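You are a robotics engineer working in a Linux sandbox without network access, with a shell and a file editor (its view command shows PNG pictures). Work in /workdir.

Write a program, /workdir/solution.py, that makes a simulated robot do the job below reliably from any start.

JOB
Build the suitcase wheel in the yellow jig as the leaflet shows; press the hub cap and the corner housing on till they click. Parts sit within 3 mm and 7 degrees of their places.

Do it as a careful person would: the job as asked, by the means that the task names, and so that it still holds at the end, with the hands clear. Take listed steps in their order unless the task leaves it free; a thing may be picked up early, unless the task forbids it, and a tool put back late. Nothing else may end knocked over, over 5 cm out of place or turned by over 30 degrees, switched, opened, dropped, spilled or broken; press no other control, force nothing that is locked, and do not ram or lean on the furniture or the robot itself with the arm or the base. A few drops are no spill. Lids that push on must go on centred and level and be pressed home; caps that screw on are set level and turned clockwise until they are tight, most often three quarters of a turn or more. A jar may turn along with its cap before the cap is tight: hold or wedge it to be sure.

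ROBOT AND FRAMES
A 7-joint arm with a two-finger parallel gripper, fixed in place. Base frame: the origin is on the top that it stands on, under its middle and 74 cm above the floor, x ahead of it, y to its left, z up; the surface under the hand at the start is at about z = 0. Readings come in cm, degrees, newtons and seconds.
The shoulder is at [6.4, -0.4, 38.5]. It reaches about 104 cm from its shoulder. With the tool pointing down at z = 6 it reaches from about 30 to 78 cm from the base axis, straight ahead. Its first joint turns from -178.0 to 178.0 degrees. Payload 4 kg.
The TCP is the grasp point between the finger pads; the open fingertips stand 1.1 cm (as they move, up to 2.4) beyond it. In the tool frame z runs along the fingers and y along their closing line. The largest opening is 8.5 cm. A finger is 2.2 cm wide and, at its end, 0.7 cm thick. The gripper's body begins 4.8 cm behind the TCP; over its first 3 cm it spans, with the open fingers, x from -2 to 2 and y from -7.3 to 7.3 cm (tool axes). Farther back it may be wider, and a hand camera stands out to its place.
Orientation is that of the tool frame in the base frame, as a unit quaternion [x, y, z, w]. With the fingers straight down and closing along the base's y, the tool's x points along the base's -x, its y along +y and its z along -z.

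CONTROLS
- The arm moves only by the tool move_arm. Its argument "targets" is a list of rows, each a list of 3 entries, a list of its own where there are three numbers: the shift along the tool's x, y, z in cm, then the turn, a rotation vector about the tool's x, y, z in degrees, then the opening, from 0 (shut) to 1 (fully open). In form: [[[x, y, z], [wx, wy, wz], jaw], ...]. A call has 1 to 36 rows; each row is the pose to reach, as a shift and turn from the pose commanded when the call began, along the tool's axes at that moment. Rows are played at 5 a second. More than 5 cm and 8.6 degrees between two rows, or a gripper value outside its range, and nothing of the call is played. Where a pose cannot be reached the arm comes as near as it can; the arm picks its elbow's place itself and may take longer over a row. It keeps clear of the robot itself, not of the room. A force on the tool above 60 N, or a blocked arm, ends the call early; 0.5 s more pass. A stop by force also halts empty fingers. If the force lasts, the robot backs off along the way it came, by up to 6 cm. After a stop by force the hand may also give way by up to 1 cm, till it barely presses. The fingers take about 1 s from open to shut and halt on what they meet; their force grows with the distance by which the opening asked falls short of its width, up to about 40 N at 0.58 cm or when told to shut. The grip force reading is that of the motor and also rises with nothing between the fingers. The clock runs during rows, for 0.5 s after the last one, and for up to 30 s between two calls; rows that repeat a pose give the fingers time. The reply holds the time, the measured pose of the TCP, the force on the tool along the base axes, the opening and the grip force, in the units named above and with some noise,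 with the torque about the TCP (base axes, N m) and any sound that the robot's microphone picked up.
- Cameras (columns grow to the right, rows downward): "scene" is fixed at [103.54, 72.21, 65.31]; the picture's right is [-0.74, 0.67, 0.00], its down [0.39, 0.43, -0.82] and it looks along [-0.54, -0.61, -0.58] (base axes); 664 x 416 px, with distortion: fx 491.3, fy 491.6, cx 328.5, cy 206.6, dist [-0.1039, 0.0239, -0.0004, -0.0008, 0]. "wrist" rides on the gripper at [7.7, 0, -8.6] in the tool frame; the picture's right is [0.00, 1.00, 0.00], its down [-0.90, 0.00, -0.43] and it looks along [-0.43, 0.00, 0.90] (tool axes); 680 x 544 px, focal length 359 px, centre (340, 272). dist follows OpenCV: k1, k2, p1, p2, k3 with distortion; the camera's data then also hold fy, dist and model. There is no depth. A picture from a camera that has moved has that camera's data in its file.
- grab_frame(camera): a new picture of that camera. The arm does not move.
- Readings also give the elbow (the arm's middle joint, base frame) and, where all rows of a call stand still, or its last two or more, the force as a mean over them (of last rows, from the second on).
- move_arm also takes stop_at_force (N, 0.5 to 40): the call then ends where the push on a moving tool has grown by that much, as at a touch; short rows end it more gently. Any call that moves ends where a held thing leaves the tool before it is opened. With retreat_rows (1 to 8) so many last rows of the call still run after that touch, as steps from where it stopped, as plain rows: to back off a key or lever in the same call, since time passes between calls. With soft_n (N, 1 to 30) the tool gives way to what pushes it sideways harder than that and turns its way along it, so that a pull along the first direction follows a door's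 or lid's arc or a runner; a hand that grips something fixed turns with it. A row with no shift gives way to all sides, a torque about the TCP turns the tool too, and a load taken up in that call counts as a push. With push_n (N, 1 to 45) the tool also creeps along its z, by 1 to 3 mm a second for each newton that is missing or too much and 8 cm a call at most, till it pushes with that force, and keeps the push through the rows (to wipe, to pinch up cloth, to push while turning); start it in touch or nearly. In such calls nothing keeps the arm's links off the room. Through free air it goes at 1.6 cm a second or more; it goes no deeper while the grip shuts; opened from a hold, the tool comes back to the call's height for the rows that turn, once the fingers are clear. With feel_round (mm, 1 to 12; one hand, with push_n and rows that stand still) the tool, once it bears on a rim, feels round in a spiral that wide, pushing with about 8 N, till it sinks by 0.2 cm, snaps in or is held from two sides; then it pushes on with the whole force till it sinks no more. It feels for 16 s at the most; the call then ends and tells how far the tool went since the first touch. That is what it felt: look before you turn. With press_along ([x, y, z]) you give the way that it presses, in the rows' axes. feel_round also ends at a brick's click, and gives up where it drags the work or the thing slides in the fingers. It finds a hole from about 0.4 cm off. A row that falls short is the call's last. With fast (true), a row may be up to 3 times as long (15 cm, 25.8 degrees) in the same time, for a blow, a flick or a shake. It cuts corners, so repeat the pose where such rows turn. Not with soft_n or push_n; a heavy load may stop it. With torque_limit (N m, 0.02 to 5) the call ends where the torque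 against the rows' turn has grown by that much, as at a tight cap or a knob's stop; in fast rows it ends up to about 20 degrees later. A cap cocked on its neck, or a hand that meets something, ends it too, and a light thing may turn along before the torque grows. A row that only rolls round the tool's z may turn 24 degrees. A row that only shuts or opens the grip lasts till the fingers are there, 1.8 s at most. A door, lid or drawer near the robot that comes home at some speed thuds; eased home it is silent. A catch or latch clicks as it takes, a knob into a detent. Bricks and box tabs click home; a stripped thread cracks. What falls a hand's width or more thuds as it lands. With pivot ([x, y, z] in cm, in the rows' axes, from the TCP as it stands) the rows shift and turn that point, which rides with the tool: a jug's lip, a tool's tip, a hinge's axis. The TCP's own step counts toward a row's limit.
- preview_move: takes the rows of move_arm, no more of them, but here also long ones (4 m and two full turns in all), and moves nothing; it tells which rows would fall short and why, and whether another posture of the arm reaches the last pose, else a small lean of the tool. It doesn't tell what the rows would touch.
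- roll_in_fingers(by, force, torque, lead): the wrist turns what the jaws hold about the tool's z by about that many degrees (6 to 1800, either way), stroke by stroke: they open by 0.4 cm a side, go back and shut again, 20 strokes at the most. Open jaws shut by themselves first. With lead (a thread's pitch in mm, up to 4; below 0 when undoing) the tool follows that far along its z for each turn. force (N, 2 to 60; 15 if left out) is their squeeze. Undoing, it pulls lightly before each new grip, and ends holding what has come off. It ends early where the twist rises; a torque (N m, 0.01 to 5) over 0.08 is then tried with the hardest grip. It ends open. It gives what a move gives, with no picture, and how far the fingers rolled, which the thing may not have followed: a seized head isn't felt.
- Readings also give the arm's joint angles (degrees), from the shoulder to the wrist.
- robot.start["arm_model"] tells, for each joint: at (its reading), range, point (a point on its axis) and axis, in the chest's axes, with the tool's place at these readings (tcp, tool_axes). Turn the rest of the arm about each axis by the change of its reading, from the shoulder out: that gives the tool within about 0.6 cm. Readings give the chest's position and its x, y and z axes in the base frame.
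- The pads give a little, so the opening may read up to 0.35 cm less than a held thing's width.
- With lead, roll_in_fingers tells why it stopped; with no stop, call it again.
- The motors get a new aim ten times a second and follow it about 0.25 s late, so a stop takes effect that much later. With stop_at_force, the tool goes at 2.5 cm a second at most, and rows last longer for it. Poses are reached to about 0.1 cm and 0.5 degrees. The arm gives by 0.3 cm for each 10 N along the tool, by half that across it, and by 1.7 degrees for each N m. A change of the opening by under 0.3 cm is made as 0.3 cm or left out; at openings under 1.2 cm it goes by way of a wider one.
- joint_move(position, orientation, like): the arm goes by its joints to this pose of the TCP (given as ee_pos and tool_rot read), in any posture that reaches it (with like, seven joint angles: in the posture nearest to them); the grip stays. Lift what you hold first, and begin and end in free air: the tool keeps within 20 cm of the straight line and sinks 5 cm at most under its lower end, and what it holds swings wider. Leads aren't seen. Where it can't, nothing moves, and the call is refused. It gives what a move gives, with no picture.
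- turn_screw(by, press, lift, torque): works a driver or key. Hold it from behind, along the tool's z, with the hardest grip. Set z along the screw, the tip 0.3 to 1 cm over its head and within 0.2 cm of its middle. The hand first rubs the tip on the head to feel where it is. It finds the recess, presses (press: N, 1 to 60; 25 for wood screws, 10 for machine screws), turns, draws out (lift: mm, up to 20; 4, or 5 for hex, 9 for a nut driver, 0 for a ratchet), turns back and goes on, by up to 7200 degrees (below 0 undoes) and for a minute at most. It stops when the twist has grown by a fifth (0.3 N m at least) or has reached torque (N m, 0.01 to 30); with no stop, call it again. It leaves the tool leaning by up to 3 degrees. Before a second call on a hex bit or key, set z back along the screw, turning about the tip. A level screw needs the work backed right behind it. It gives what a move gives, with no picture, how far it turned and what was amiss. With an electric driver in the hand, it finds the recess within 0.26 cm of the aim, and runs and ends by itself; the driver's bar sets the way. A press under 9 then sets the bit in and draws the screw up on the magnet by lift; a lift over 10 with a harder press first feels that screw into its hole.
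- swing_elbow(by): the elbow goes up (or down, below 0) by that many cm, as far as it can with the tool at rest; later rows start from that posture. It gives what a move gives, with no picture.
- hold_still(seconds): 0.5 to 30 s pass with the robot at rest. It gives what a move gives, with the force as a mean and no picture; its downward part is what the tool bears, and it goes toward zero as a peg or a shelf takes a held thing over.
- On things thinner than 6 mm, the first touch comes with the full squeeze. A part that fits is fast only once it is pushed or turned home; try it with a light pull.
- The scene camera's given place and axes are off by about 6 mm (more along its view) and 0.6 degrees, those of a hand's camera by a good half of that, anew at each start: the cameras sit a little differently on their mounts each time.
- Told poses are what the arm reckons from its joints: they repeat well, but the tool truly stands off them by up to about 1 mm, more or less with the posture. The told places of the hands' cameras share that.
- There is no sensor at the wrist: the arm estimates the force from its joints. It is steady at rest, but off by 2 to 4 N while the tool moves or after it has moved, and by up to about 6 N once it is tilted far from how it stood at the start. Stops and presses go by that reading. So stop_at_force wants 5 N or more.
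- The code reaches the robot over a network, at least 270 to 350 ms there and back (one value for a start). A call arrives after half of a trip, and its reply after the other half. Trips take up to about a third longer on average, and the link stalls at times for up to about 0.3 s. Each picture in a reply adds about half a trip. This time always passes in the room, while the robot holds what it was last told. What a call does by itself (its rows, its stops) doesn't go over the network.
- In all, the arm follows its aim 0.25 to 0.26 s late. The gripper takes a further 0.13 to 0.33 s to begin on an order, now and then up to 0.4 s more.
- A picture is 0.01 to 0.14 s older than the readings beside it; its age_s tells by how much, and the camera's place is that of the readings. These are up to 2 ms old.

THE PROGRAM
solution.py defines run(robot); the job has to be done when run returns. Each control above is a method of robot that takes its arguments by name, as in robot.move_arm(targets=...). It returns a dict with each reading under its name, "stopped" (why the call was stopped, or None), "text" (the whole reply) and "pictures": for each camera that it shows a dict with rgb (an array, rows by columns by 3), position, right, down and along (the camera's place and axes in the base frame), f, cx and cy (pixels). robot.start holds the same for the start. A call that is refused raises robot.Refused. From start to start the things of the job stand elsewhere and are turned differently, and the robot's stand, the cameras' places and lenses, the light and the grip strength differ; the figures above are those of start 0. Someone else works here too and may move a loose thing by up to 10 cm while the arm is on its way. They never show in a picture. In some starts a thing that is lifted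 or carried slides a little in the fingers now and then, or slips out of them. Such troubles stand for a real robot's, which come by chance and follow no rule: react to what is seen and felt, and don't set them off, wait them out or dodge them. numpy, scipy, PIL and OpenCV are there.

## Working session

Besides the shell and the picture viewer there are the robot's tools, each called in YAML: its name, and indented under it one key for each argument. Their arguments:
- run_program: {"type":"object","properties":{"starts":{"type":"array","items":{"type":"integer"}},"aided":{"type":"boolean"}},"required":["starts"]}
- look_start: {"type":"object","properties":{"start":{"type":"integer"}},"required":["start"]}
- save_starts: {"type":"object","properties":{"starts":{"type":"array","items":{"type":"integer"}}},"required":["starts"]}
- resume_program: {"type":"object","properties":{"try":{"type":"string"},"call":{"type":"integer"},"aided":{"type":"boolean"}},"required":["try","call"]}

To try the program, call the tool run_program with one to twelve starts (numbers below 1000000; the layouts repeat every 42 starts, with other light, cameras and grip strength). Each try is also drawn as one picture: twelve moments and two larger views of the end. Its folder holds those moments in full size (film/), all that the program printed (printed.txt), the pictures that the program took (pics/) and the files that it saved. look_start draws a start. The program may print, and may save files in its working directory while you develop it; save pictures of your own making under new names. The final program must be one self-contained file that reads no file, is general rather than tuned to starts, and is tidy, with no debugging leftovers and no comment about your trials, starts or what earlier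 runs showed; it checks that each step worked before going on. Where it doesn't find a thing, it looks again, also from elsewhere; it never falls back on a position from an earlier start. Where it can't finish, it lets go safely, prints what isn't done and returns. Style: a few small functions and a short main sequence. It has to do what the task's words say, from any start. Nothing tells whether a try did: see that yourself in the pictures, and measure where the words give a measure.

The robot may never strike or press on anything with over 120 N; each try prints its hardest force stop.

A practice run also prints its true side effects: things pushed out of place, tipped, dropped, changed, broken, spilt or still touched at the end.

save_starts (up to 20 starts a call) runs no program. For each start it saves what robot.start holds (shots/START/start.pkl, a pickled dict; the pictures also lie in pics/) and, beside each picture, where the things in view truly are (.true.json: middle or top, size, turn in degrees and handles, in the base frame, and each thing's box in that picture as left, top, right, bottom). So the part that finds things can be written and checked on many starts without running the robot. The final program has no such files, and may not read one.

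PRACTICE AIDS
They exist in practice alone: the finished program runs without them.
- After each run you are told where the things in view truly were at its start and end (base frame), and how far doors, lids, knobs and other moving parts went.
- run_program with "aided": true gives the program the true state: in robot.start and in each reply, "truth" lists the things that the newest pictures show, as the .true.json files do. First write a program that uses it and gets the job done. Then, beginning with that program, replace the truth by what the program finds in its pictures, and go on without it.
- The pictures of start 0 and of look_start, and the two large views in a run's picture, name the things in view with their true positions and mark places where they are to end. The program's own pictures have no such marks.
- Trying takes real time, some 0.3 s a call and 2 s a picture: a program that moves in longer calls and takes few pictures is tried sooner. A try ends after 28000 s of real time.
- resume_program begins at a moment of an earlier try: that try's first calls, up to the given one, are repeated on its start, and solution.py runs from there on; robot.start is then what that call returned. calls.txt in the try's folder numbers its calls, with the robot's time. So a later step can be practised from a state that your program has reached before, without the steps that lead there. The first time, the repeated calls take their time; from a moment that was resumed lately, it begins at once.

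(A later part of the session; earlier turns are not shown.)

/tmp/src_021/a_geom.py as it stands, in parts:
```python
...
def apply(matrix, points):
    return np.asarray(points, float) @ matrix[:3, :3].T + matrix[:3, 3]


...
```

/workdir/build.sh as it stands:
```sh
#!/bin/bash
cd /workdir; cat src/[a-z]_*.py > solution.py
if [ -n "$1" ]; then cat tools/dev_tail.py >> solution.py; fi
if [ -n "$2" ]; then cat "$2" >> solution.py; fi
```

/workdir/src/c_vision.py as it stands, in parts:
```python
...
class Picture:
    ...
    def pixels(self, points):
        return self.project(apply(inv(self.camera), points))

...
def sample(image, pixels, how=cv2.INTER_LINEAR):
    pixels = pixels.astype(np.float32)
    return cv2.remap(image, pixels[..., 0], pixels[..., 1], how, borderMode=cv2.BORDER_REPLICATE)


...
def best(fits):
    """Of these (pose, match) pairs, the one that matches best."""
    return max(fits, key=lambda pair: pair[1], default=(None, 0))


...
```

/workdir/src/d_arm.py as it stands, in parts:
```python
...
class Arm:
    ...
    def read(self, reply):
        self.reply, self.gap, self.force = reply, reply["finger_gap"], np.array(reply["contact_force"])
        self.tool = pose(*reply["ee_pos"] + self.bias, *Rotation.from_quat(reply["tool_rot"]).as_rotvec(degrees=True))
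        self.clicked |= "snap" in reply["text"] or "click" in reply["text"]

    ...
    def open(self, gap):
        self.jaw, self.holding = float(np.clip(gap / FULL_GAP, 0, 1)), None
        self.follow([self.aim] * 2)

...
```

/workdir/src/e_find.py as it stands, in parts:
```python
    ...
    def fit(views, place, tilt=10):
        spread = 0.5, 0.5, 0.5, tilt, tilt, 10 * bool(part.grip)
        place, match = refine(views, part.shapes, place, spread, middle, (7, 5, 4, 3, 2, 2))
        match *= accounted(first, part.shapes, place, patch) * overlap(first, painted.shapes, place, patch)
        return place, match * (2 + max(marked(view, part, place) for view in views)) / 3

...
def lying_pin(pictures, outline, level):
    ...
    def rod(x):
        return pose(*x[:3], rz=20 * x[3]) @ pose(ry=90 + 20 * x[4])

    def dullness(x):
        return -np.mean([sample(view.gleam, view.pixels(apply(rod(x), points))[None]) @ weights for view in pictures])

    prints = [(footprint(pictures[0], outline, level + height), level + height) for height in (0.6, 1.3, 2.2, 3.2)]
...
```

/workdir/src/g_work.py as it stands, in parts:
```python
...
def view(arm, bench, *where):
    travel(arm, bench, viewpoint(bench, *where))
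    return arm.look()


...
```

```bash
cd /workdir && cat src/g_work.py
```

```text
# ---------------------------------------------------------------- looking round


def look_at(arm, target, distance, slant):
    arm.follow(arc(polar(arm.aim), polar(camera_pose(target, distance, 0, slant))))
    return arm.look()


def scene_picture(arm):
    return Picture(arm.robot.grab_frame(camera="scene")["pictures"]["scene"])


def find_bench(arm):
    """Find the jig and the leaflet, and on the way learn how the camera sits on the hand."""
    scenes = [Picture(arm.robot.start["pictures"]["scene"]), scene_picture(arm)]
    spots = [apply(guess, (3.75, 0, 0)) for scene in scenes for guess in jig_guesses(scene)[:1]]
    spots += [apply(pose(SHOULDER[0], rz=turn), (50, 0, 0)) for turn in (15, 45, -15, -45, 75, -75)]
    mounts = [find_mount(arm.robot.start["pictures"]["wrist"], arm.robot.start["finger_gap"])]
    for spot in spots:
        picture = look_at(arm, spot, 46, 8)
        arm.table, picture.screens = picture.table, []
        mounts.append(find_mount(picture.data, arm.gap))
        arm.mount = best(mounts)[0]
        picture.camera = picture.tool @ arm.mount
        jig, match = find_jig(picture)
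        if match > 0.5:
            leaflet, _ = best(find_leaflet(view, jig) for view in [*scenes, picture])
            return Bench(jig, leaflet)
    raise Trouble("the jig was not found")


def view(arm, bench, *where):
    travel(arm, bench, viewpoint(bench, *where))
    return arm.look()


def survey_spots(bench):
    """Points to look at that together cover the table round the jig."""
    return [apply(pose(SHOULDER[0], rz=heading(bench.jig[:3, 3]) + turn), (radius, 0, 0))
            for turn in (0, 20, -20) for radius in (45, 70, 24)]


def examine(arm, bench, part, centre):
    """The part's pose and its match, if the patch at centre is that part, seen closely from three sides."""
    level = bench.jig[2, 3]
    pictures = [view(arm, bench, (*centre, level + 1), 26, *side) for side in ((17, -5), (17, 5), (-5, 0))]
    found = [bench.strays(picture, part, centre) for picture in pictures]
    outlines = [outline for outline, middle, _ in found[0][:2] if norm(middle - centre) < 4]
    fits = [recognise(pictures, part, outline, level) for outline in outlines]
    if part is PIN:
        fits = [fit for fit in fits if lean_of(fit[0]) < 35] + [lying_pin(pictures, outline, level) for outline in outlines]
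    return best(fits)


def hunt(arm, bench, part):
    """The pose of a part that may lie anywhere and any way up: each patch of its colour gets a close look."""
    spots, tried = survey_spots(bench), []
    near = bench.astray.get(part, spots[0])
    arm.open(FULL_GAP)
    for spot in [(*near[:2], bench.jig[2, 3])] + spots:
        picture = view(arm, bench, spot, 46)
        bench.notice(picture)
        for _, centre, _ in bench.strays(picture, part, near)[:4]:
            if all(norm(centre - other) > 2 for other in tried):
                tried.append(centre)
                place, match = examine(arm, bench, part, centre)
                if match > 0.16:
                    bench.astray[part] = place[:3, 3]
                    return place
    raise Trouble("it was not found")


def locate(arm, bench, part):
    """Where the part lies; the table is looked over until it turns up."""
    for spot in [] if part in bench.astray else survey_spots(bench):
        if bench.places(part):
            return bench.places(part)[0][0]
        bench.notice(view(arm, bench, spot, 46))
    return hunt(arm, bench, part)


# ---------------------------------------------------------------- taking a part and putting it down


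def measure(picture, part, place, slack):
    """The true pose of a part that lies near place."""
    guess = search(picture, part.shapes, [place], slack)
    return refine([picture], part.shapes, guess, (0.3, 0.3, 0.3, 0.4, 0.4, 3 * bool(part.grip)))


def track(arm, picture, part):
    """Measure the part's pose in the hand anew: it may have slid down between the pads, or moved freely."""
    picture.screens = [(pads(arm.gap), picture.tool)]
    place = picture.tool @ arm.held
    pivot = inv(place) @ pose(*apply(picture.tool, (0, 0, fingertip(arm.gap) - 0.3)), rz=yaw_of(picture.tool))
    tight, loose = (0.015, 0.015, 0.1, 0.2, 0.4, 0.2), (0.15, 0.02, 0.15, 0.3, 3, 0.3)
    guesses = [(raised(place, -slide), tight, 0.03 * bool(slide)) for slide in (0, 0.25, 0.5, 0.8, 1.1, 1.5, -0.25, -0.5)]
    guesses += [(place, loose, 0.08)]
    fits = [(refine([picture], part.shapes, guess, spread, pivot), doubt) for guess, spread, doubt in guesses]
    arm.held, match = best((inv(picture.tool) @ place, match - doubt) for (place, match), doubt in fits)
    return match


def confirm(picture, part, place, slack):
    """The part's exact place, if it still lies where it was seen."""
    exact, match = measure(picture, part, place, slack)
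    if match < 0.35 or marked(picture, part, exact) < 0.5:
        raise Trouble("it is no longer where it was seen")
    return exact


def reach_in(arm, start, tool):
    """Bring the open fingers round a part, from start to a little above this pose."""
    if not arm.follow(line(arm.aim, start, 3) + line(start, raised(tool, 0.6), 0.5), stop_at_force=8):
        raise Trouble("the hand met something on its way down")


def grasp(arm, place, grip, width, deeper):
    """Go down to the grip, or by up to deeper below it till the fingertips feel the ground, and shut them."""
    tool = place @ grip
    start, spring = raised(tool, 0.45), fingertip(width) - fingertip(arm.gap) - 0.08
    if not arm.follow([start] * 2 + line(start, raised(tool, -deeper), 0.12), stop_at_force=6):
        _log("TOUCH", "tilt %.0f" % slope_of(tool), (arm.tool - tool)[:3, 3], arm.force)
        arm.move(raised(tool, (arm.tool - tool)[2, 3] + spring))
    arm.open(0)
    if abs(arm.gap - width + 0.1) > 0.3:
        raise Trouble("the fingers missed it")
    arm.holding, arm.held = width, inv(raised(tool, (arm.tool - tool)[2, 3])) @ place


def take(arm, bench, part, place, grip):
    """Pick up a part that stands upright, measuring it on the way in and in the hand."""
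    arm.open(opening(part.width))
    travel(arm, bench, hover(place @ grip))
    picture = arm.look()
    bench.notice(picture)
    place = confirm(picture, part, place, 1)
    bench.forget(part, place)
    grip = plan_grip(bench, part, place)
    start = hover(raised(place @ grip, 0.6))
    if norm(coordinates(inv(arm.aim) @ start)[3:]) > 20:
        travel(arm, bench, start)
    reach_in(arm, start, place @ grip)
    place = confirm(arm.look(), part, place, 0.4)
    bench.astray[part] = place[:3, 3]
    grasp(arm, place, grip, part.width, 0.7 * (part.band[0] == 0))
    track(arm, arm.look(), part)
    arm.move(raised(arm.aim, 2), step=0.5)


def set_down(arm, bench, part, rest):
    """Put the held part on the table, turned like rest, and return its place."""
    place = plan_rest(bench, part, arm, rest)
    target = place @ inv(arm.held)
    travel(arm, bench, raised(target, 7))
    arm.follow([raised(target, height) for height in np.r_[6.5:1.4:-0.5, 1.2:-1:-0.15]], stop_at_force=6)
    arm.move(raised(target, (arm.tool - target)[2, 3] + 0.08))
    _log("SET DOWN", part.name, (arm.tool - target)[:3, 3], "up", rest[2, :3], "polar", polar(target))
    bench.astray[part] = place[:3, 3]
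    arm.open(opening(arm.holding))
    arm.move(raised(arm.aim, 6), step=1)
    return place


def turn_over(arm, bench, part, place):
    """Move a part that has toppled, or lies on something, to a clear spot and toward upright; returns its new place."""
    bench.notice(view(arm, bench, survey_spots(bench)[0], 46))
    bench.forget(part, place)
    grip, width, rest = plan_turn(bench, part, place)
    arm.open(opening(width))
    travel(arm, bench, raised(place @ grip, 7))
    reach_in(arm, arm.aim, place @ grip)
    grasp(arm, place, grip, width, 0.6)
    arm.move(raised(arm.aim, 2), step=0.5)
    place = set_down(arm, bench, part, rest)
    return place if lean_of(rest) < 20 else hunt(arm, bench, part)


def fetch(arm, bench, part):
    """Take the part so that it can be mounted."""
    place = locate(arm, bench, part)
    for _ in range(6):
        bench.forget(part, place)
        try:
            grip = plan_grip(bench, part, place)
        except Trouble:
            place = turn_over(arm, bench, part, place)
        else:
            return take(arm, bench, part, place, grip)
    raise Trouble("it does not come upright")


# ---------------------------------------------------------------- mounting a part


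def sight_jig(bench, picture, carried):
    picture.screens = picture.screens + carried + bench.stack()
    jig, match = refine([picture], JIG, bench.jig, (0.2, 0.2, 0.2, 0.3, 0.3, 0.3), reaches=(7, 5, 3, 2, 2))
    if match > 0.4:
        bench.jig = jig


def short_of(bench, part, seat, distance):
    """The part's pose at this distance from its seat, on the side from which it is put on."""
    return bench.jig @ pose(*np.multiply(part.side, distance)) @ seat


def offset_of(bench, part, place):
    return (inv(bench.jig) @ place)[:3, 3] - part.seat


def line_up(arm, bench, part, seat):
    """Bring the held part in front of its seat, looking at both."""
    for _ in range(5):
        picture = arm.look()
        if track(arm, picture, part) < 0.2:
            raise Trouble("it has shifted in the fingers")
        picture.screens = [(fingers(arm.gap), picture.tool)]
        sight_jig(bench, picture, [(part.shapes, picture.tool @ arm.held)])
        target = short_of(bench, part, seat, part.stroke + 0.7) @ inv(arm.held)
        error = coordinates(inv(arm.tool) @ target)
        if norm(error[:3]) < 0.3 and norm(error[3:]) < 1.5:
            break
        arm.move(target, step=1.5)


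def thread(arm, bench, part, seat):
    """Feed the part on as far as it goes lightly, and return how far it is from its seat.

    Where it butts against the tip, it is tried again a little aside."""
    across = np.eye(3)[np.equal(part.side, 0)]
    for aside in (0, 0), (0, 0), (0.13, 0), (-0.13, 0), (0, 0.13), (0, -0.13), (0.25, 0), (-0.25, 0):
        line_up(arm, bench, part, seat)
        start, end = (short_of(bench, part, pose(*aside @ across) @ seat, distance) @ inv(arm.held)
                      for distance in (part.stroke + 0.5, shortfall(part) - 0.5))
        arm.follow([start] * 2 + line(start, end, 0.2), stop_at_force=7)
        _log("ENDED AT", part.name, offset_of(bench, part, arm.tool @ arm.held), "stroke", part.stroke, "aside", aside)
        left = offset_of(bench, part, arm.tool @ arm.held) @ part.side
        if part is PIN or left < part.stroke - 0.2:
            return left
        arm.move(short_of(bench, part, seat, part.stroke + 0.7) @ inv(arm.held))
    raise Trouble("it does not go on")


def mount(arm, bench, part):
    """Put the held part on, push it on if it sits tight, and let go."""
    seat = plan_seat(bench, part, arm.held)
    before = short_of(bench, part, seat, part.stroke + 1.5)
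    travel(arm, bench, raised(before, max(0.0, 7.5 + part.height * (part is FORK) - before[2, 3])) @ inv(arm.held))
    arm.clicked = False
    left = thread(arm, bench, part, seat) - shortfall(part)
    if part.clicks or part is not PIN and left > 0.2:
        goal = short_of(bench, part, seat, shortfall(part)) @ inv(arm.held)
        arm.push(goal, -bench.jig[:3, :3] @ part.side, part.clicks)
        _log("PUSHED TO", offset_of(bench, part, arm.tool @ arm.held), arm.clicked)
    bench.astray[part] = arm.tool[:3, 3]
    arm.open(part.width + 0.9)
    arm.move(raised(arm.aim, 7), step=1.5)


def press(arm, bench, part):
    """Press the part home with the fingertips, which pass on both sides of the pin."""
    gap = 0 if part.clicks else 0.95
    top = part.shapes[0].high if part is FORK else part.points[:, 2].max()
    tips = np.add(part.seat, (4.1, 0, -0.8) if part is HOUSING else (0, 0, top))
    goal = backed(bench.jig @ pose(*tips, rz=180 * (abs(polar(bench.jig @ FLIP)[5]) > 90)) @ FLIP, fingertip(gap))
    way = -bench.jig[:3, :3] @ part.side
    start = pose(*way * -(part.stroke + 0.8)) @ goal
    travel(arm, bench, raised(start, max(0.0, 11 - start[2, 3])))
    arm.open(gap)
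    arm.follow(line(arm.aim, start, 1) + line(start, pose(*way * 0.3) @ goal, 0.25), stop_at_force=7)
    _log("PRESS from", (arm.tool - goal)[:3, 3])
    arm.push(goal, way, part.clicks)
    _log("PRESSED to", (arm.tool - goal)[:3, 3], arm.clicked)
    if gap:
        arm.open(2.2)
    arm.move(pose(*way * -0.7) @ arm.aim)
    arm.move(raised(arm.aim, 7), step=1.5)


def standing_off(arm, bench, part):
    """How far short of its seat the part is seen on the pin, on the stem or in the pocket; None if it is not there."""
    picture, seat = arm.look(), pose(*part.seat)
    sight_jig(bench, picture, [(part.shapes, bench.jig @ seat)])
    picture.screens = [(fingers(arm.gap), picture.tool)]
    spread = *0.04 + 0.3 * np.array(part.side), 0.4, 0.4, 2 * bool(part.grip)
    place, match = best(refine([picture], part.shapes, short_of(bench, part, seat, distance), spread)
                        for distance in np.arange(0, part.stroke + 0.3, 0.25))
    offset = offset_of(bench, part, place)
    left = offset @ part.side
    _log("RESTS AT", offset, round(match, 2), "mark %.2f" % marked(picture, part, place), "lean %.1f" % lean_of(inv(bench.jig) @ place))
    if match > 0.35 and marked(picture, part, place) > 0.5 and norm(np.cross(offset, part.side)) < 0.3:
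        return left


def seated(arm, bench, part):
    """Whether the part is seen to sit in its place, and was heard to click if it should."""
    left = standing_off(arm, bench, part)
    if left is None:
        raise Trouble("it is not in its place")
    return arm.clicked if part.clicks else left < 0.36


def is_on(arm, bench, part):
    """Whether a part that was last seen near its seat is still there, if not yet home."""
    seat = apply(bench.jig, part.seat)
    if norm((bench.astray.get(part, np.inf) - seat)[:2]) > 8:
        return False
    arm.open(FULL_GAP)
    travel(arm, bench, viewpoint(bench, seat, 20, 30))
    return standing_off(arm, bench, part) is not None


def install(arm, bench, part):
    """Fetch one part, mount it, and press it home if it is not there yet."""
    if not is_on(arm, bench, part):
        fetch(arm, bench, part)
        mount(arm, bench, part)
    if shortfall(part) or not seated(arm, bench, part):
        if part is not PIN:
            press(arm, bench, part)
        if not seated(arm, bench, part):
            raise Trouble("it does not go home")
    bench.mounted.append(part)
    arm.clicked = False


def let_go(arm, bench, part):
    """Empty the hand and lift it clear."""
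    if arm.holding:
        set_down(arm, bench, part, part.rests[0])
    elif arm.jaw == 0:
        bench.astray[part] = arm.tool[:3, 3]
    arm.open(max(arm.gap, opening(part.width)))
    arm.move(raised(arm.aim, max(0.0, 14.5 - arm.aim[2, 3])))


def assemble(arm, bench):
    """Mount the parts in the leaflet's order; a step that did not work is begun again."""
    for attempt in range(12):
        try:
            if attempt:
                let_go(arm, bench, part)
            if attempt and bench.mounted == [PIN] and not is_on(arm, bench, PIN):
                bench.mounted.pop()
            for part in STEPS[len(bench.mounted):]:
                install(arm, bench, part)
            return
        except Trouble as trouble:
            print(f"{part.name}: {trouble}")
            _log("TROUBLE", trouble)
```

```bash
cd /workdir && cat tools/dev_tail.py tools/x_drop.py tools/rec.sh tools/brief.py; echo ------; cat /tmp/e2.py; echo -----; cat /tmp/p1.py; cat tools/drops.py
```

```text
# ======================= development harness (not part of the final program)
import pickle as _pickle, traceback as _tb
np.set_printoptions(precision=2, suppress=True, linewidth=200)
_LOG = []
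_STATE = dict(n=0, pic=0, truth=None, live=True, ov=[])


def _log(*a):
    _LOG.append(" ".join(str(x) for x in a))


def _pack(reply):
    r = dict(reply)
    if r.get("pictures"):
        r["pictures"] = {c: {**p, "rgb": cv2.imencode(".png", p["rgb"], [cv2.IMWRITE_PNG_COMPRESSION, 1])[1]} for c, p in r["pictures"].items()}
    return r


class _Recorder:
    def __init__(self, robot):
        self._robot, self.start, self.Refused = robot, robot.start, robot.Refused
        self.calls = [("start", {}, _pack(robot.start))]

    def __getattr__(self, name):
        def call(**kw):
            try:
                r = getattr(self._robot, name)(**kw)
            except self.Refused as e:
                _log("REFUSED", name, e); self.calls.append((name, kw, str(e))); raise
            _STATE["n"] += 1
            if _STATE["live"]:
                self.calls.append((name, kw, _pack(r)))
            if name == "grab_frame":
                _STATE["pic"] += 1; _STATE["truth"] = r.get("truth")
                _log(f"#{_STATE['n']} picture {_STATE['pic']} {kw['camera']}")
                if r.get("truth") and _STATE.get("jig") is not None:
                    near = [t for t in r["truth"] if "centre" in t and norm(np.array(t["centre"][:2]) - _STATE["jig"][:2, 3]) < 9]
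                    if near: _log("   truth", "; ".join(f"{t['name'].split()[-1]} {t['centre']} t{t.get('tilt')} {t.get('foot_top_z')}" for t in near))
            elif "ee_pos" in r:
                extra = [l for l in r["text"].split("\n") if l.split(":")[0] not in ("clock", "ee_pos", "tool_rot", "contact_force", "mean force", "torque", "finger_gap", "gripper_force", "joint angles", "elbow", "joints allow a turn about the tool's z of", "chest position", "chest axes")]
                opts = {k: v for k, v in kw.items() if k != "targets"}
                _log(f"#{_STATE['n']} {name[:4]} n={len(kw.get('targets', []))} t={r['clock']} p={r['ee_pos']} F={r['contact_force']} gap={r['finger_gap']} el={r['elbow'][2]:.0f} q7={r['joint angles'][6]:.0f}", opts or "", " | ".join(extra).replace("the force on the tool changed by as much as was asked; the commanded pose now lies on the row's line, as far along as the tool got", "touch")[:300])
            return r
        return call


def overlay(picture,things,zoom=None,size=600,base=None):
    """things: list of (shapes, place). zoom: None or (centre pixel, half size)"""
    img=np.clip(picture.tones*np.array([190,185,170]),0,255).astype(np.uint8)[...,::-1].copy()
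    pts=[]
    for shapes,place in things:
        _,px,_=visible_edges(picture,shapes,inv(picture.camera)@place,spacing=3)
        pts.append(px)
    if zoom is None: c=np.array([340,272]); h=340; 
    elif zoom=='auto':
        a=pts[0] if len(pts[0]) else np.array([[340.,272]])
        c=(a.min(0)+a.max(0))/2; h=max(25,(a.max(0)-a.min(0)).max()*0.75)
    else: c,h=np.array(zoom[0]),zoom[1]
    k=size/(2*h)
    M=np.array([[k,0,size/2-k*c[0]],[0,k,size/2-k*c[1]]])
    out=cv2.warpAffine(img,M,(size,size),flags=cv2.INTER_CUBIC)
    cols=[(0,255,0),(255,0,255),(255,255,0),(0,128,255)]
    for i,px in enumerate(pts):
        for p in px@M[:,:2].T+M[:,2]:
            cv2.circle(out,(int(p[0]*16),int(p[1]*16)),12,cols[i%4],-1,cv2.LINE_AA,4)
    return out


def _wrap(name, after):
    inner = globals()[name]

    def outer(*a, **k):
        r = inner(*a, **k)
        after(r, *a, **k)
        return r
    globals()[name] = outer


def _tile(picture, things, text, zoom="auto"):
    img = overlay(picture, things, zoom, 320)
    cv2.putText(img, f"{_STATE['pic']} {text}", (3, 14), 0, 0.45, (0, 255, 255), 1)
    _STATE["ov"].append(img)


def _m(r, picture, part, place, slack):
    _log("   measure", part.name, r[0][:3, 3], "d", r[0][:3, 3] - place[:3, 3], "tilt", r[0][:2, 2] * 57.3, "m %.2f" % r[1])
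    _tile(picture, [(part.shapes, r[0])], "meas %.2f" % r[1])


def _t(r, arm, picture, part):
    old = _STATE.get("held", (None, None))
    old = old[1] if old[0] is part else arm.held
    _STATE["held"] = part, arm.held
    _log("   track", part.name, arm.held[:3, 3], "d", coordinates(arm.held @ inv(old))[3:], arm.held[:3, 3] - old[:3, 3], "m %.2f" % r)
    _tile(picture, [(part.shapes, picture.tool @ arm.held)], "track %.2f" % r)


def _r(r, pictures, part, outline, level):
    _STATE["views"] = pictures
    _log("   recognised", part.name, r[0][:3, 3], "up", r[0][2, :3], "low %.2f" % (apply(r[0], part.points)[:, 2].min() - level), "m %.2f" % r[1])


def _so(r, arm, bench, part):
    picture = _STATE["last"]
    _tile(picture, [(part.shapes, short_of(bench, part, pose(*part.seat), r or 0))], "left %s" % (r if r is None else round(r, 2)))
    if part is not HOUSING:
        other = STEPS[STEPS.index(part) + 1]
        fake = type("A", (), dict(look=lambda: picture, gap=arm.gap))
        n, jig = len(_LOG), bench.jig
        _standing_off(fake, bench, other)
        _LOG[n:], bench.jig = ["   absent " + other.name + _LOG[-1][8:]], jig
        _STATE["ov"].pop()


_standing_off = standing_off
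_look = Arm.look
Arm.look = lambda self: _STATE.__setitem__("last", _look(self)) or _STATE["last"]


def _j(r, bench, picture, carried):
    _STATE["jig"] = bench.jig
    _log("   jig", bench.jig[:3, 3], "yaw %.2f" % yaw_of(bench.jig), bench.jig[:2, 2] * 57.3, "m %.2f" % refine([picture], JIG, bench.jig, [1e-3] * 6, reaches=(2,))[1])
    _tile(picture, [(JIG, bench.jig)], "jig", ((340, 300), 230))


def _g(r, bench, part, place):
    _log("   grip", part.name, "at", place[:3, 3], "lean %.0f" % lean_of(place), "polar", polar(place @ r))


def _gt(r, bench, part, place):
    _log("TURN", part.name, "at", place[:3, 3], "lean %.0f" % lean_of(place), "polar", polar(place @ r[0]).round(), f"-> lean {lean_of(r[2]):.0f} slope {slope_of(r[2] @ r[0]):.0f} tip in part", apply(r[0], (0, 0, fingertip(r[1]))))


def _e(r, arm, bench, part, centre):
    near = [t for t in _STATE["truth"] or [] if "centre" in t and norm(np.array(t["centre"][:2]) - centre) < 5]
    _log("EXAMINED", part.name, centre, "m %.2f" % r[1], "" if r[0] is None else f"{apply(r[0], (part.points.min(0) + part.points.max(0)) / 2)} lean {lean_of(r[0]):.0f}",
         "; ".join(f"{t['name'].split()[-1]} {t['centre']} t{t.get('tilt')}" for t in near))
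    for picture in _STATE.pop("views", [])[:2] if r[0] is not None else []:
        _tile(picture, [(part.shapes, r[0])], "recog %.2f" % r[1])


_wrap("recognise", _r); _wrap("measure", _m); _wrap("track", _t); _wrap("sight_jig", _j); _wrap("plan_grip", _g); _wrap("plan_turn", _gt); _wrap("examine", _e); _wrap("standing_off", _so)
_wrap("plan_seat", lambda r, bench, part, held: _log("   seat", "tool yaw in jig %.0f" % yaw_of(r @ inv(held)), polar(bench.jig @ r @ inv(held))))
_follow = Arm.follow


def _f(self, path, **options):
    try:
        r = _follow(self, path, **options)
    except Trouble:
        _LOG[-1] += " err=lost"; raise
    e = coordinates(inv(path[-1]) @ self.tool)
    _LOG[-1] += f" err={((self.tool - path[-1])[:3, 3] * 100).round().astype(int).tolist()} {norm(e[3:]):.1f}"
    return r


Arm.follow = _f
_notice = Bench.notice


def _n(self, picture):
    _notice(self, picture)
    _log("   notice", "; ".join(f"{k.name.split()[-1]}{p[:2, 3].round(1)}{m:.2f}" for k, v in self.loose.items() for p, m in v))


Bench.notice = _n
_run = run


def run(robot):
    rec = _Recorder(robot)
    try:
        _run(rec)
    except Exception:
        _log(_tb.format_exc()); print(_tb.format_exc()[-300:])
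    finally:
        if _STATE["live"]:
            open("log.txt", "w").write("\n".join(_LOG) + "\n")
            _pickle.dump(rec.calls, open("calls.pkl", "wb"))
            ov = _STATE["ov"]
            for k in range(0, len(ov), 20):
                page = (ov[k:k + 20] + [np.zeros_like(ov[0])] * 20)[:min(20, (len(ov) - k + 4) // 5 * 5)]
                cv2.imwrite(f"ov{k // 20}.jpg", np.vstack([np.hstack(page[i:i + 5]) for i in range(0, len(page), 5)]))


# ---- drop experiment: drop each part on its way, then recover it and put it down again
def _drop(robot, arm, bench, part, rng):
    target = raised(bench.jig @ plan_seat(bench, part, arm.held) @ inv(arm.held), 6)
    up, over = (raised(place, max(0.0, 14.5 - place[2, 3])) for place in (arm.aim, target))
    path = line(arm.aim, up, 3) + arc(polar(up), polar(over))
    path = path + [path[-1]]
    k = int(rng.integers(3, len(path)))
    path = path[:k + 2] + [path[:k + 2][-1]] * 2
    rows = [coordinates(inv(arm.aim) @ p) for p in path]
    wide = min(1.0, (part.width + 1.5) / FULL_GAP)
    arm.read(robot.move_arm(targets=[[r[:3].tolist(), r[3:].tolist(), wide if i >= k - 1 else 0.0] for i, r in enumerate(rows)]))
    arm.aim, arm.jaw, arm.holding = path[-1], wide, None
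    bench.astray[part] = arm.tool[:3, 3]
    _log("DROPPED", part.name, "row", k, "of", len(path), "at", path[k][:3, 3])


def _run(robot):
    rng = np.random.default_rng(int(abs(robot.start["ee_pos"][0] * 100)) + SEED)
    arm = Arm(robot)
    arm.unwind()
    bench = find_bench(arm)
    for dropped, part in ORDER:
        for attempt in range(3):
            try:
                if attempt:
                    let_go(arm, bench, part)
                else:
                    fetch(arm, bench, dropped)
                    _drop(robot, arm, bench, dropped, rng)
                    bench.astray[part] = bench.astray[dropped]
                fetch(arm, bench, part)
                _log("RECOVERED", part.name)
                bench.places(part).append((set_down(arm, bench, part, part.rests[0]), 0.01))
                break
            except Trouble as t:
                _log("TROUBLE", part.name, t)
#!/bin/bash
for r in "$@"; do echo "== $r"; grep -E "^(DROPPED|EXAMINED|TURN|SET DOWN|RECOVERED|TROUBLE|Traceback|[A-Za-z]*Error)|commanded pose is now|blocked|thud|above 60" $r/log.txt | sed -E 's/ +/ /g; s/\[ /[/g; s/ \]/]/g; s/\. / /g' | cut -c1-${W:-170}; done
import sys,re,glob
# one line per part: how it went
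for f in sys.argv[1:]:
    print(f)
    out='';F=0;n=0
    for l in open(f+'/log.txt'):
        l=l.rstrip()
        m=re.search(r'F=\[(.*?)\]',l)
        if m: F=max(F,max(abs(float(x)) for x in m.group(1).split(',')))
        if 'snap' in l and m: out+=f" snap{max(abs(float(x)) for x in m.group(1).split(',')):.0f}"
        v=re.search(r'\[(.*?)\]',l); c=lambda:",".join(f"{float(x)*100:.0f}" for x in v.group(1).split())
        if l.startswith('ENDED'): 
            name=l[9:l.index('[')].split(); out+=f" | {name[0][0]}{name[-1][:3]} E{c()}"
        elif l.startswith('PUSHED'): out+=f" P{c()} F{F:.0f}"; F=0
        elif l.startswith('PRESSED'): out+=f" PR{c()} F{F:.0f}"; F=0
        elif l.startswith('RESTS'): out+=f" R{c()} m{l.split(']')[1].split()[0]}"
        elif l.startswith('TROUBLE'): out+=" !"+l[8:25]
    print(out)
------
exec(open('tools/drops.py').read())
cv2.setNumThreads(1)
from multiprocessing import Pool
if len(sys.argv)>2: exec(open(sys.argv[2]).read())
D=list(drops(kind=sys.argv[1] if len(sys.argv)>1 and sys.argv[1]!='all' else None))
def one(i):
    n,part,b,P,d=D[i]
    t=d['truth']; c=np.array(t['centre'][:2]) if t else d['centre']
    b.notice(P[0])
    S=[b.strays(p,part,d['centre']) for p in P[1:]][0]
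    if not S or norm(S[0][1]-c)>4: return n+' '+part.name+' no patch',None,None
    t0=time.time()
    place,m=recognise(P[1:],part,S[0][0],b.jig[2,3])
    if part is PIN:
        p2,m2=lying_pin(P[1:],S[0][0],b.jig[2,3])
        if m2>m or lean_of(place)>35: place,m=p2,m2
    pts=apply(place,part.points); mid=(pts.min(0)+pts.max(0))/2
    lean=lean_of(place); lean=180-lean if part is RED_WHEEL else lean
    txt=f"{n:7s}{part.name[-7:]:8s} m {m:.2f} lean {lean:4.0f} / {t and t['tilt']} d {(mid-t['centre']).round(1) if t else ''} low {pts[:,2].min()-b.jig[2,3]:.2f} {time.time()-t0:.0f}s"
    return txt,[label(overlay(p,[(part.shapes,place)],'auto',200),f'{n} {m:.2f}') for p in P[1:3]],place
with Pool(2) as pool: R=pool.map(one,range(len(D)),1)
for r in sorted(R,key=lambda r:r[0][7:15]): print(r[0])
pickle.dump([r[2] for r in R],open('/tmp/rec_%s.pkl'%(sys.argv[1] if len(sys.argv)>1 else 'all'),'wb'))
sheet([x for r in sorted(R,key=lambda r:r[0][7:15]) if r[1] for x in r[1]],8,'a.jpg')
-----
exec(open('tools/drops.py').read())
import types
_log=lambda *a:None
R=pickle.load(open('/tmp/rec_all.pkl','rb'))
for (n,part,b,P,d),place in zip(drops(),R):
    if place is None or (len(sys.argv)>1 and sys.argv[1] not in part.name): continue
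    out=f"{n:7s}{part.name[-7:]:8s} lean {lean_of(place):3.0f} r {polar(place@FLIP)[0]:.0f} z {place[2,3]:.1f}:"
    t0=time.time()
    try:
        for k in range(5):
            b.forget(part,place)
            try:
                g=plan_grip(b,part,place); out+=" mount"; break
            except Trouble: pass
            grip,width,rest=plan_turn(b,part,place)
            arm=types.SimpleNamespace(held=inv(grip),holding=width)
            p2=plan_rest(b,part,arm,rest)
            f=lambda t:"(%.0f %.0f %.0f)"%tuple(polar(t)[3:])
            out+=f" {f(place@grip)}>{f(p2@grip)}r{polar(p2@grip)[0]:.0f} L{lean_of(rest):.0f} |"
            place=p2
            if 20<lean_of(rest)<80 and part.width==5: place=resting(part,pose(),(*place[:2,3],b.jig[2,3]))
            elif 20<lean_of(rest)<80: place=resting(part,pose(rz=yaw_of(p2@inv(rest)))@pose(ry=90*np.sign(p2[0,2]*0+ (rest[0,2]))),(*place[:2,3],b.jig[2,3]))
    except Trouble as t: out+=" FAIL "+str(t)
    if not out.endswith(": mount"): print(out,"%.0fs"%(time.time()-t0),flush=True)
exec(open('/workdir/tools/load.py').read())
BY={p.name:p for p in STEPS}
def unpack(k,gap):
    d,table,tool,camera=k
    d=dict(d,rgb=cv2.imdecode(d['rgb'],1))
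    p=Picture(d,table); p.tool,p.camera=tool,camera; p.screens=[(fingers(gap),tool)]
    return p
def drops(pattern='runs/02[1-2]_start*',kind=None):
    for f in sorted(glob.glob(pattern+'/drops.pkl')):
        for d in pickle.load(open(f,'rb')):
            if kind and kind not in d['part']: continue
            b=Bench(d['jig'],d['leaflet']); b.board=[(BOARD,x) for x in d['board']]
            for k,v in d['loose'].items(): b.loose[BY[k]]=v
            yield f.split('/')[1].replace('_start','.'),BY[d['part']],b,[unpack(k,d['gap']) for k in d['pictures']],d
def label(img,t):
    cv2.putText(img,t,(3,14),0,0.45,(0,0,0),3); cv2.putText(img,t,(3,14),0,0.45,(0,255,255),1); return img
def sheet(tiles,cols,name):
    tiles=tiles+[np.zeros_like(tiles[0])]*(-len(tiles)%cols)
    cv2.imwrite('view/'+name,np.vstack([np.hstack(tiles[i:i+cols]) for i in range(0,len(tiles),cols)]))
```

```bash
cd /workdir && cp -r src /tmp/src_022 && python - <<'E'
import re
p='src/e_find.py'; s=open(p).read()
s=s.replace("""        return -np.mean([sample(view.gleam, view.pixels(apply(rod(x), points))[None]) @ weights for view in pictures])
""","""        gleams = [sample(view.gleam, view.pixels(apply(rod(x), points))[None]) @ weights for view in pictures]
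        return 0.03 * x[4] ** 2 - np.mean(gleams)
""")
open(p,'w').write(s)
p='src/g_work.py'; s=open(p).read()
s=s.replace("""for outline in outlines]
    return best(fits)
""","""for outline in outlines]
    return best(fit for fit in fits if -0.9 < apply(fit[0], part.points)[:, 2].min() - level < 5)
""")
open(p,'w').write(s)
E
sed -i 's/if m2>m or lean_of(place)>35: place,m=p2,m2/if (m2>m and apply(p2,part.points)[:,2].min()-b.jig[2,3]>-0.9) or lean_of(place)>35: place,m=p2,m2/' /tmp/e2.py
cat tools/load.py; export OMP_NUM_THREADS=1; ./build.sh dev; time python /tmp/e2.py all
```

```text
import glob,pickle,json,time,sys
sys.path.insert(0,'/workdir/tools')
for _f in sorted(glob.glob('/workdir/src/[a-z]_*.py')): exec(compile(open(_f).read(),_f,'exec'))
from mont import mont
np.set_printoptions(precision=2,suppress=True,linewidth=200)
exec(open('/workdir/tools/draw.py').read())
def load_calls(folder):
    calls=pickle.load(open(folder+'/calls.pkl','rb'))
    for _,_,r in calls:
        if isinstance(r,dict) and r.get('pictures'):
            for p in r['pictures'].values(): p['rgb']=cv2.imdecode(p['rgb'],1)
    return calls
021.0  bearing  m 0.54 lean    0 / None d  low 0.00 5s
021.11 bearing  m 0.51 lean    0 / 0 d [-0.2  0.  -0. ] low 1.41 5s
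021.12 bearing  m 0.53 lean    0 / 180 d [ 0.2 -0.  -0. ] low -0.13 5s
021.14 bearing  m 0.52 lean    0 / 180 d [-0.1 -0.1 -0. ] low 0.00 5s
021.3  bearing  m 0.48 lean    0 / 0 d [0.  0.1 0. ] low 0.74 6s
021.4  bearing  m 0.56 lean    0 / 0 d [-0.3 -0.1  0. ] low 0.03 5s
021.11 el fork  m 0.19 lean   82 / 73 d [-0.2 -0.1 -0.7] low -0.58 14s
021.12 el fork  m 0.23 lean   13 / 79 d [0.3 0.  0.2] low 1.33 14s
021.14 el fork  m 0.21 lean   22 / 72 d [-0.2  0.1 -0.1] low 0.83 14s
021.3  el fork  m 0.36 lean   89 / 96 d [0.1 0.  0.1] low -0.01 15s
021.4  el fork  m 0.24 lean   12 / 79 d [-0.4 -0.1  0.2] low 0.09 14s
021.5  el fork  m 0.19 lean   85 / 87 d [-0.1 -0.  -0.2] low 1.26 14s
021.6  el fork  m 0.26 lean  167 / 79 d [-0.4  0.2  0.2] low -0.10 15s
021.8  el fork  m 0.35 lean  167 / 78 d [-0.4 -0.   0.1] low 0.00 14s
021.9  el fork  m 0.34 lean   90 / 96 d [-0.3  0.4  0.1] low 0.09 14s
021.0 wheel fork no patch
021.13 housing  m 0.50 lean   87 / 3 d [-0.   0.2 -0.1] low -0.04 18s
021.6  housing  m 0.43 lean   90 / 4 d [-0.1  0.1 -0. ] low -0.18 19s
021.9  housing  m 0.27 lean   90 / 0 d [-0.   0.2 -0.2] low -0.15 18s
021.0  hub cap  m 0.56 lean    0 / None d  low 0.00 5s
021.11 hub cap  m 0.57 lean  178 / 180 d [-0.1  0.   0.1] low 0.10 5s
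021.12 hub cap  m 0.59 lean    0 / 0 d [ 0.2  0.1 -0.1] low -0.17 5s
021.13 hub cap  m 0.60 lean  178 / 180 d [-0.   0.1  0. ] low 0.82 5s
021.15 hub cap  m 0.38 lean    0 / 0 d [-0.   0.1 -0.1] low 0.07 5s
021.5  hub cap  m 0.62 lean    0 / 0 d [-0.1  0.  -0.1] low -0.07 5s
021.6  hub cap  m 0.61 lean    0 / 0 d [-0.1  0.1 -0.1] low -0.15 5s
021.8  hub cap  m 0.55 lean    0 / 0 d [-0.1 -0.2 -0.2] low -0.07 5s
021.9  hub cap  m 0.18 lean   85 / 90 d [-0.1  0.2 -0.1] low 1.11 5s
021.13 r wheel  m 0.65 lean    0 / 0 d [ 0.   0.2 -0.1] low -0.02 9s
021.15 r wheel  m 0.60 lean    0 / 0 d [ 0.1  0.2 -0.1] low 0.10 9s
021.0  xle pin  m 0.50 lean   96 / 96 d [-0.3  0.  -0. ] low -0.18 5s
021.11 xle pin  m 0.27 lean   99 / 105 d [ 0.  -0.1  0. ] low 0.12 6s
021.12 xle pin  m 0.48 lean   97 / 96 d [ 0.  -0.2  0.2] low -0.13 6s
021.13 xle pin  m 0.59 lean  103 / 106 d [0.2 0.  0.4] low 1.08 5s
021.14 xle pin  m 0.28 lean    0 / 0 d [-0.1 -0.1  0. ] low 1.15 5s
021.15 xle pin  m 0.61 lean   90 / 90 d [-0.  0. -0.] low 0.40 6s
021.3  xle pin  m 0.37 lean    0 / 0 d [0.  0.1 0.2] low 1.48 6s
021.4  xle pin  m 0.59 lean   92 / 90 d [-0.  -0.1  0.3] low 1.70 6s
021.5  xle pin  m 0.57 lean   96 / 96 d [ 0.1 -0.1  0.3] low 0.05 5s
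021.6  xle pin  m 0.36 lean   97 / 96 d [-0.1 -0.1  0.1] low -0.25 6s
021.8  xle pin  m 0.49 lean   94 / 96 d [-0.2 -0.1  0.1] low -0.02 6s
021.9  xle pin  m 0.22 lean   75 / 90 d [ 0.5  1.8 -0.4] low -0.45 6s
real	3m5.984s
user	6m0.727s
sys	0m2.413s
```

```bash
cd /workdir && export OMP_NUM_THREADS=1; timeout 500 python /tmp/p1.py 2>&1 | cut -c1-200; ./build.sh dev tools/x_drop.py; echo 'SEED, ORDER = 1, [(PIN, PIN), (GREY_WHEEL, RED_WHEEL)]' >> solution.py
```

```text
021.0  xle pin  lean  96 r 76 z 0.6: FAIL the hand has no room to get there 1s
021.11 xle pin  lean  99 r 38 z 1.1: (1 -0 78)>(0 -4 0)r48 L96 | (-0 41 0)>(0 -55 0)r60 L0 | mount 3s
021.11 bearing  lean   0 r 37 z 1.4: (0 0 -31)>(-0 0 -0)r45 L0 | mount 4s
021.11 el fork  lean  82 r 35 z 0.5: (0 8 74)>(19 8 113)r63 L90 | (1 0 -67)>(1 0 -77)r63 L90 | (1 0 -77)>(1 0 -77)r63 L90 | (1 0 -77)>(1 0 -77)r63 L90 | (1 0 -77)>(1 0 -77)r63 L90 | 4s
021.11 hub cap  lean 178 r 45 z 1.2: (-1 1 -30)>(-0 0 0)r62 L180 | (0 -60 0)>(-0 30 0)r52 L90 | (-0 0 0)>(-0 0 0)r62 L90 | (-0 0 0)>(-0 0 0)r62 L90 | (-0 0 0)>(-0 0 0)r62 L90 | 4s
021.12 xle pin  lean  97 r 72 z 0.9: (1 -3 15)>(0 -4 0)r42 L96 | (-0 41 0)>(0 -55 0)r54 L0 | mount 2s
021.12 el fork  lean  13 r 61 z 2.4: (0 -44 -35)>(3 -45 -36)r51 L11 | mount 2s
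021.13 xle pin  lean 103 r 56 z 2.5: (-16 -51 -29)>(0 50 -0)r42 L0 | mount 1s
021.13 housing  lean  87 r 43 z 0.1: (3 -1 2)>(-0 0 90)r62 L90 | (0 -45 0)>(-0 45 1)r46 L0 | (-0 0 1)>(-0 -0 61)r50 L0 | mount 2s
021.13 hub cap  lean 178 r 46 z 2.0: (2 1 55)>(-0 0 0)r62 L180 | (0 -60 0)>(-0 30 0)r52 L90 | (-0 0 0)>(-0 0 0)r62 L90 | (-0 0 0)>(-0 0 0)r62 L90 | (-0 0 0)>(-0 0 0)r62 L90 | 5s
021.14 xle pin  lean   0 r 53 z 1.1: (-0 -0 -9)>(-0 0 -0)r50 L0 | mount 6s
021.14 el fork  lean  22 r 54 z 1.9: (-1 -17 43)>(-2 -19 2)r41 L11 | mount 2s
021.15 xle pin  lean  90 r 50 z 1.1: (-0 0 26)>(-0 6 0)r42 L96 | (-0 41 0)>(0 -55 0)r54 L0 | mount 3s
021.3  xle pin  lean   0 r 50 z 1.5: (-0 -0 -24)>(-0 0 0)r49 L0 | mount 8s
021.3  bearing  lean   0 r 52 z 0.8: (4 -3 56)>(0 -5 0)r50 L0 | mount 3s
021.3  el fork  lean  89 r 64 z 1.1: (-1 0 44)>(1 0 -77)r63 L90 | (1 0 -77)>(1 0 -77)r63 L90 | (1 0 -77)>(1 0 -77)r63 L90 | (1 0 -77)>(1 0 -77)r63 L90 | (1 0 -77)>(1 0 -77)r63 L90 | 4s
021.4  xle pin  lean  92 r 58 z 2.5: (7 -10 33)>(-0 -16 -0)r63 L96 | (-0 -56 -0)>(0 40 -0)r47 L0 | mount 3s
021.5  xle pin  lean  96 r 69 z 0.9: (1 -1 52)>(-0 -1 -0)r58 L96 | (-0 -56 -0)>(0 40 -0)r47 L0 | mount 2s
021.5  el fork  lean  85 r 57 z 3.8: (16 -34 -19)>(2 -61 88)r53 L11 | mount 2s
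021.6  xle pin  lean  97 r 82 z 0.8: (-4 -23 -9)>(0 -24 0)r42 L96 | (-0 41 0)>(0 -55 0)r54 L0 | mount 2s
021.6  housing  lean  90 r 44 z 0.0: (-1 15 16)>(-0 15 0)r57 L90 | (0 -45 0)>(-0 45 1)r46 L0 | (-0 0 1)>(-0 -0 71)r50 L0 | mount 2s
021.6  el fork  lean 167 r 63 z 1.0: (1 -6 -14)>(-4 -8 -76)r56 L169 | (1 -7 -75)>(-1 -7 -85)r56 L169 | (-1 -7 -85)>(-1 -7 -85)r56 L169 | (-1 -7 -85)>(-1 -7 -85)r56 L169 | (-1 -7 -85)>(-1 -7 -85)r56 L1
021.8  xle pin  lean  94 r 54 z 0.7: (-1 0 85)>(-0 -1 -0)r58 L96 | (-0 -56 -0)>(0 40 -0)r47 L0 | mount 2s
021.8  el fork  lean 167 r 70 z 1.0: (0 -9 52)>(-6 3 -87)r56 L169 | (-1 -7 -85)>(-1 -7 -85)r56 L169 | (-1 -7 -85)>(-1 -7 -85)r56 L169 | (-1 -7 -85)>(-1 -7 -85)r56 L169 | (-1 -7 -85)>(-1 -7 -85)r56 L16
021.9  xle pin  lean  75 r 53 z 0.2: (9 -22 78)>(-38 47 39)r41 L0 | mount 2s
021.9  housing  lean  90 r 28 z -0.2: (0 -0 28)>(-0 0 90)r62 L90 | (0 -45 0)>(-1 45 1)r41 L0 | (-0 0 1)>(-0 -0 81)r40 L0 | mount 2s
021.9  el fork  lean  90 r 53 z 1.1: (2 23 -66)>(6 22 -76)r57 L90 | (1 0 -77)>(1 0 -77)r63 L90 | (1 0 -77)>(1 0 -77)r63 L90 | (1 0 -77)>(1 0 -77)r63 L90 | (1 0 -77)>(1 0 -77)r63 L90 | 4s
021.9  hub cap  lean  85 r 47 z 2.1: FAIL the hand has no room to get there 2s
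```

run_program:
  starts: [0,1,2,10,19,21]
  aided: true

```text
start 0: the program ran to its end; ended at 267 s after 113 calls; force stops 0; side effects: none; picture: runs/023_start0/film.png
truly, at the start (base frame, cm): axle pin middle [86.2, 12.2, 2.7], turned 20.0 degrees; spinner wheel middle [72.5, 29.5, 0.7], turned -55.0 degrees; ball bearing middle [40.5, 19.5, 0.3], turned 111.0 degrees; wheel fork middle [67.0, 3.3, 2.5], turned 24.0 degrees; ball bearing middle [28.4, 13.9, 0.3], turned -10.0 degrees; spinner wheel middle [38.6, 27.7, 0.7], turned 178.0 degrees; hub cap middle [29.8, -2.4, 0.6], turned 161.0 degrees; corner housing middle [42.4, 12.2, 2.8], turned -163.0 degrees
truly, at the end (base frame, cm): axle pin middle [27.2, 39.8, 2.7], turned 140.0 degrees; spinner wheel middle [77.4, 31.1, 0.7], turned -56.0 degrees; ball bearing middle [40.5, 19.5, 0.3], turned 111.0 degrees; wheel fork middle [67.0, 3.3, 2.5], turned 24.0 degrees; ball bearing middle [28.4, 13.9, 0.3], turned -10.0 degrees; spinner wheel middle [43.7, 33.1, 0.7], turned 177.0 degrees; hub cap middle [29.8, -2.4, 0.6], turned 161.0 degrees; corner housing middle [42.4, 12.2, 2.8], turned -163.0 degrees; fork board middle [70.0, 4.5, 1.3], turned -173.0 degrees

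start 1: the program ran to its end; ended at 450 s after 176 calls; force stops 0; side effects: none; picture: runs/023_start1/film.png
truly, at the start (base frame, cm): axle pin middle [63.1, 30.0, 2.7], turned -1.0 degrees; spinner wheel middle [73.3, 16.0, 0.7], turned 6.0 degrees; ball bearing middle [46.3, 34.3, 0.3], turned -141.0 degrees; wheel fork middle [57.3, 8.3, 2.5], turned 19.0 degrees; ball bearing middle [23.9, 30.4, 0.3], turned -158.0 degrees; spinner wheel middle [35.1, 31.5, 0.7], turned 161.0 degrees; hub cap middle [51.1, 35.4, 0.6], turned 22.0 degrees; corner housing middle [27.6, 13.8, 2.8], turned -156.0 degrees; wheel leaflet middle [47.8, -10.2, 13.3], turned 179.0 degrees; fork board middle [60.5, 9.2, 1.3], turned -178.0 degrees
truly, at the end (base frame, cm): axle pin middle [28.1, 44.9, 2.7], turned 15.0 degrees; spinner wheel middle [42.9, 42.1, 0.7], turned -151.0 degrees; ball bearing middle [46.3, 34.3, 0.3], turned -141.0 degrees; wheel fork middle [57.3, 8.3, 2.5], turned 19.0 degrees; ball bearing middle [23.9, 30.4, 0.3], turned -158.0 degrees; spinner wheel middle [35.1, 31.5, 0.7], turned 161.0 degrees; hub cap middle [51.1, 35.4, 0.6], turned 22.0 degrees; fork board middle [60.5, 9.2, 1.3], turned -178.0 degrees

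start 2: the program ran to its end; ended at 457 s after 176 calls; force stops 0; side effects: none; picture: runs/023_start2/film.png
truly, at the start (base frame, cm): axle pin middle [60.2, 4.3, 2.7], turned 10.0 degrees; spinner wheel middle [42.2, -23.2, 0.7], turned -3.0 degrees; ball bearing middle [43.5, -16.6, 0.3], turned 35.0 degrees; wheel fork middle [23.7, 1.8, 2.5], turned -142.0 degrees; ball bearing middle [76.0, 8.4, 0.3], turned -58.0 degrees; spinner wheel middle [69.9, -16.0, 0.7], turned -22.0 degrees; hub cap middle [57.7, -15.3, 0.6], turned -8.0 degrees; corner housing middle [67.8, 2.6, 2.8], turned 41.0 degrees
truly, at the end (base frame, cm): axle pin middle [54.4, -28.2, 2.7], turned -169.0 degrees; spinner wheel middle [40.1, -29.1, 0.7], turned 100.0 degrees; ball bearing middle [43.6, -16.6, 0.3], turned 35.0 degrees; wheel fork middle [23.7, 1.8, 2.5], turned -142.0 degrees; ball bearing middle [76.0, 8.4, 0.3], turned -58.0 degrees; spinner wheel middle [69.9, -16.0, 0.7], turned -22.0 degrees; hub cap middle [57.7, -15.3, 0.6], turned -8.0 degrees; corner housing middle [67.8, 2.6, 2.8], turned 41.0 degrees; fork board middle [21.0, -0.1, 1.3], turned 21.0 degrees

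start 10: the program ran to its end; ended at 624 s after 264 calls; force stops 3, the hardest at 75 N; side effects: none; picture: runs/023_start10/film.png
truly, at the start (base frame, cm): axle pin middle [74.1, -3.8, 2.7], turned 153.0 degrees; spinner wheel middle [63.0, -1.0, 0.7], turned 7.0 degrees; ball bearing middle [43.5, 15.5, 0.3], turned -82.0 degrees; wheel fork middle [81.2, 7.0, 2.5], turned 15.0 degrees; ball bearing middle [68.4, 16.6, 0.3], turned -6.0 degrees; spinner wheel middle [32.8, 23.4, 0.7], turned 170.0 degrees; hub cap middle [52.5, 2.4, 0.6], turned -133.0 degrees; corner housing middle [41.3, -0.5, 2.8], turned -115.0 degrees; wheel leaflet middle [58.4, -19.6, 13.3], turned 170.0 degrees
truly, at the end (base frame, cm): axle pin middle [63.0, 8.4, 1.7], turned 55.0 degrees; spinner wheel middle [35.3, 20.0, 1.4], turned -13.0 degrees; ball bearing middle [43.5, 15.5, 0.3], turned -82.0 degrees; wheel fork middle [81.2, 7.0, 2.5], turned 15.0 degrees; ball bearing middle [68.4, 16.6, 0.3], turned -6.0 degrees; spinner wheel middle [32.6, 23.5, 0.7], turned 168.0 degrees; hub cap middle [52.5, 2.4, 0.6], turned -133.0 degrees; corner housing middle [41.3, -0.5, 2.8], turned -115.0 degrees; wheel leaflet middle [58.4, -19.6, 13.3], turned 170.0 degrees

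start 19: the program ran to its end; ended at 431 s after 161 calls; force stops 0; side effects: none; picture: runs/023_start19/film.png
truly, at the start (base frame, cm): axle pin middle [36.2, 21.5, 2.7], turned 71.0 degrees; spinner wheel middle [25.8, 1.5, 0.7], turned -45.0 degrees; ball bearing middle [52.5, 27.9, 0.3], turned -65.0 degrees; wheel fork middle [24.6, 20.2, 2.5], turned -169.0 degrees; ball bearing middle [80.8, 24.5, 0.3], turned -113.0 degrees; spinner wheel middle [72.4, 18.7, 0.7], turned -32.0 degrees; hub cap middle [63.9, 5.1, 0.6], turned 20.0 degrees; corner housing middle [63.8, 27.9, 2.8], turned 55.0 degrees; wheel leaflet middle [55.5, 44.5, 13.3], turned -2.0 degrees; fork board middle [21.3, 19.8, 1.3], turned -6.0 degrees
truly, at the end (base frame, cm): axle pin middle [55.4, -9.5, 2.7], turned 30.0 degrees; spinner wheel middle [74.5, -7.3, 0.7], turned -53.0 degrees; ball bearing middle [52.5, 27.9, 0.3], turned -65.0 degrees; wheel fork middle [24.6, 20.2, 2.5], turned -169.0 degrees; ball bearing middle [80.8, 24.5, 0.3], turned -113.0 degrees; spinner wheel middle [72.4, 18.7, 0.7], turned -32.0 degrees; hub cap middle [63.9, 5.1, 0.6], turned 20.0 degrees; corner housing middle [63.8, 27.9, 2.8], turned 55.0 degrees

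start 21: the program ran to its end; ended at 241 s after 104 calls; force stops 0; side effects: none; picture: runs/023_start21/film.png
truly, at the start (base frame, cm): axle pin middle [55.2, 11.2, 2.7], turned -172.0 degrees; spinner wheel middle [58.3, 40.9, 0.7], turned -65.0 degrees; ball bearing middle [73.2, 26.2, 0.3], turned -23.0 degrees; wheel fork middle [63.4, 16.5, 2.5], turned 86.0 degrees; ball bearing middle [52.4, 26.6, 0.3], turned -92.0 degrees; spinner wheel middle [20.6, 4.6, 0.7], turned -138.0 degrees; hub cap middle [37.9, -12.0, 0.6], turned 33.0 degrees; corner housing middle [41.4, -4.0, 2.8], turned -85.0 degrees
truly, at the end (base frame, cm): axle pin middle [40.9, 35.9, 2.7], turned -61.0 degrees; spinner wheel middle [52.6, 42.0, 0.7], turned -65.0 degrees; ball bearing middle [73.2, 26.2, 0.3], turned -23.0 degrees; wheel fork middle [63.4, 16.5, 2.5], turned 86.0 degrees; ball bearing middle [52.4, 26.6, 0.3], turned -92.0 degrees; spinner wheel middle [36.2, 26.1, 0.7], turned -117.0 degrees; hub cap middle [37.9, -12.0, 0.6], turned 33.0 degrees; corner housing middle [41.4, -4.0, 2.8], turned -85.0 degrees; fork board middle [63.8, 19.7, 1.3], turned -111.0 degrees; wheel leaflet middle [68.5, -3.3, 13.3], turned -130.0 degrees
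```

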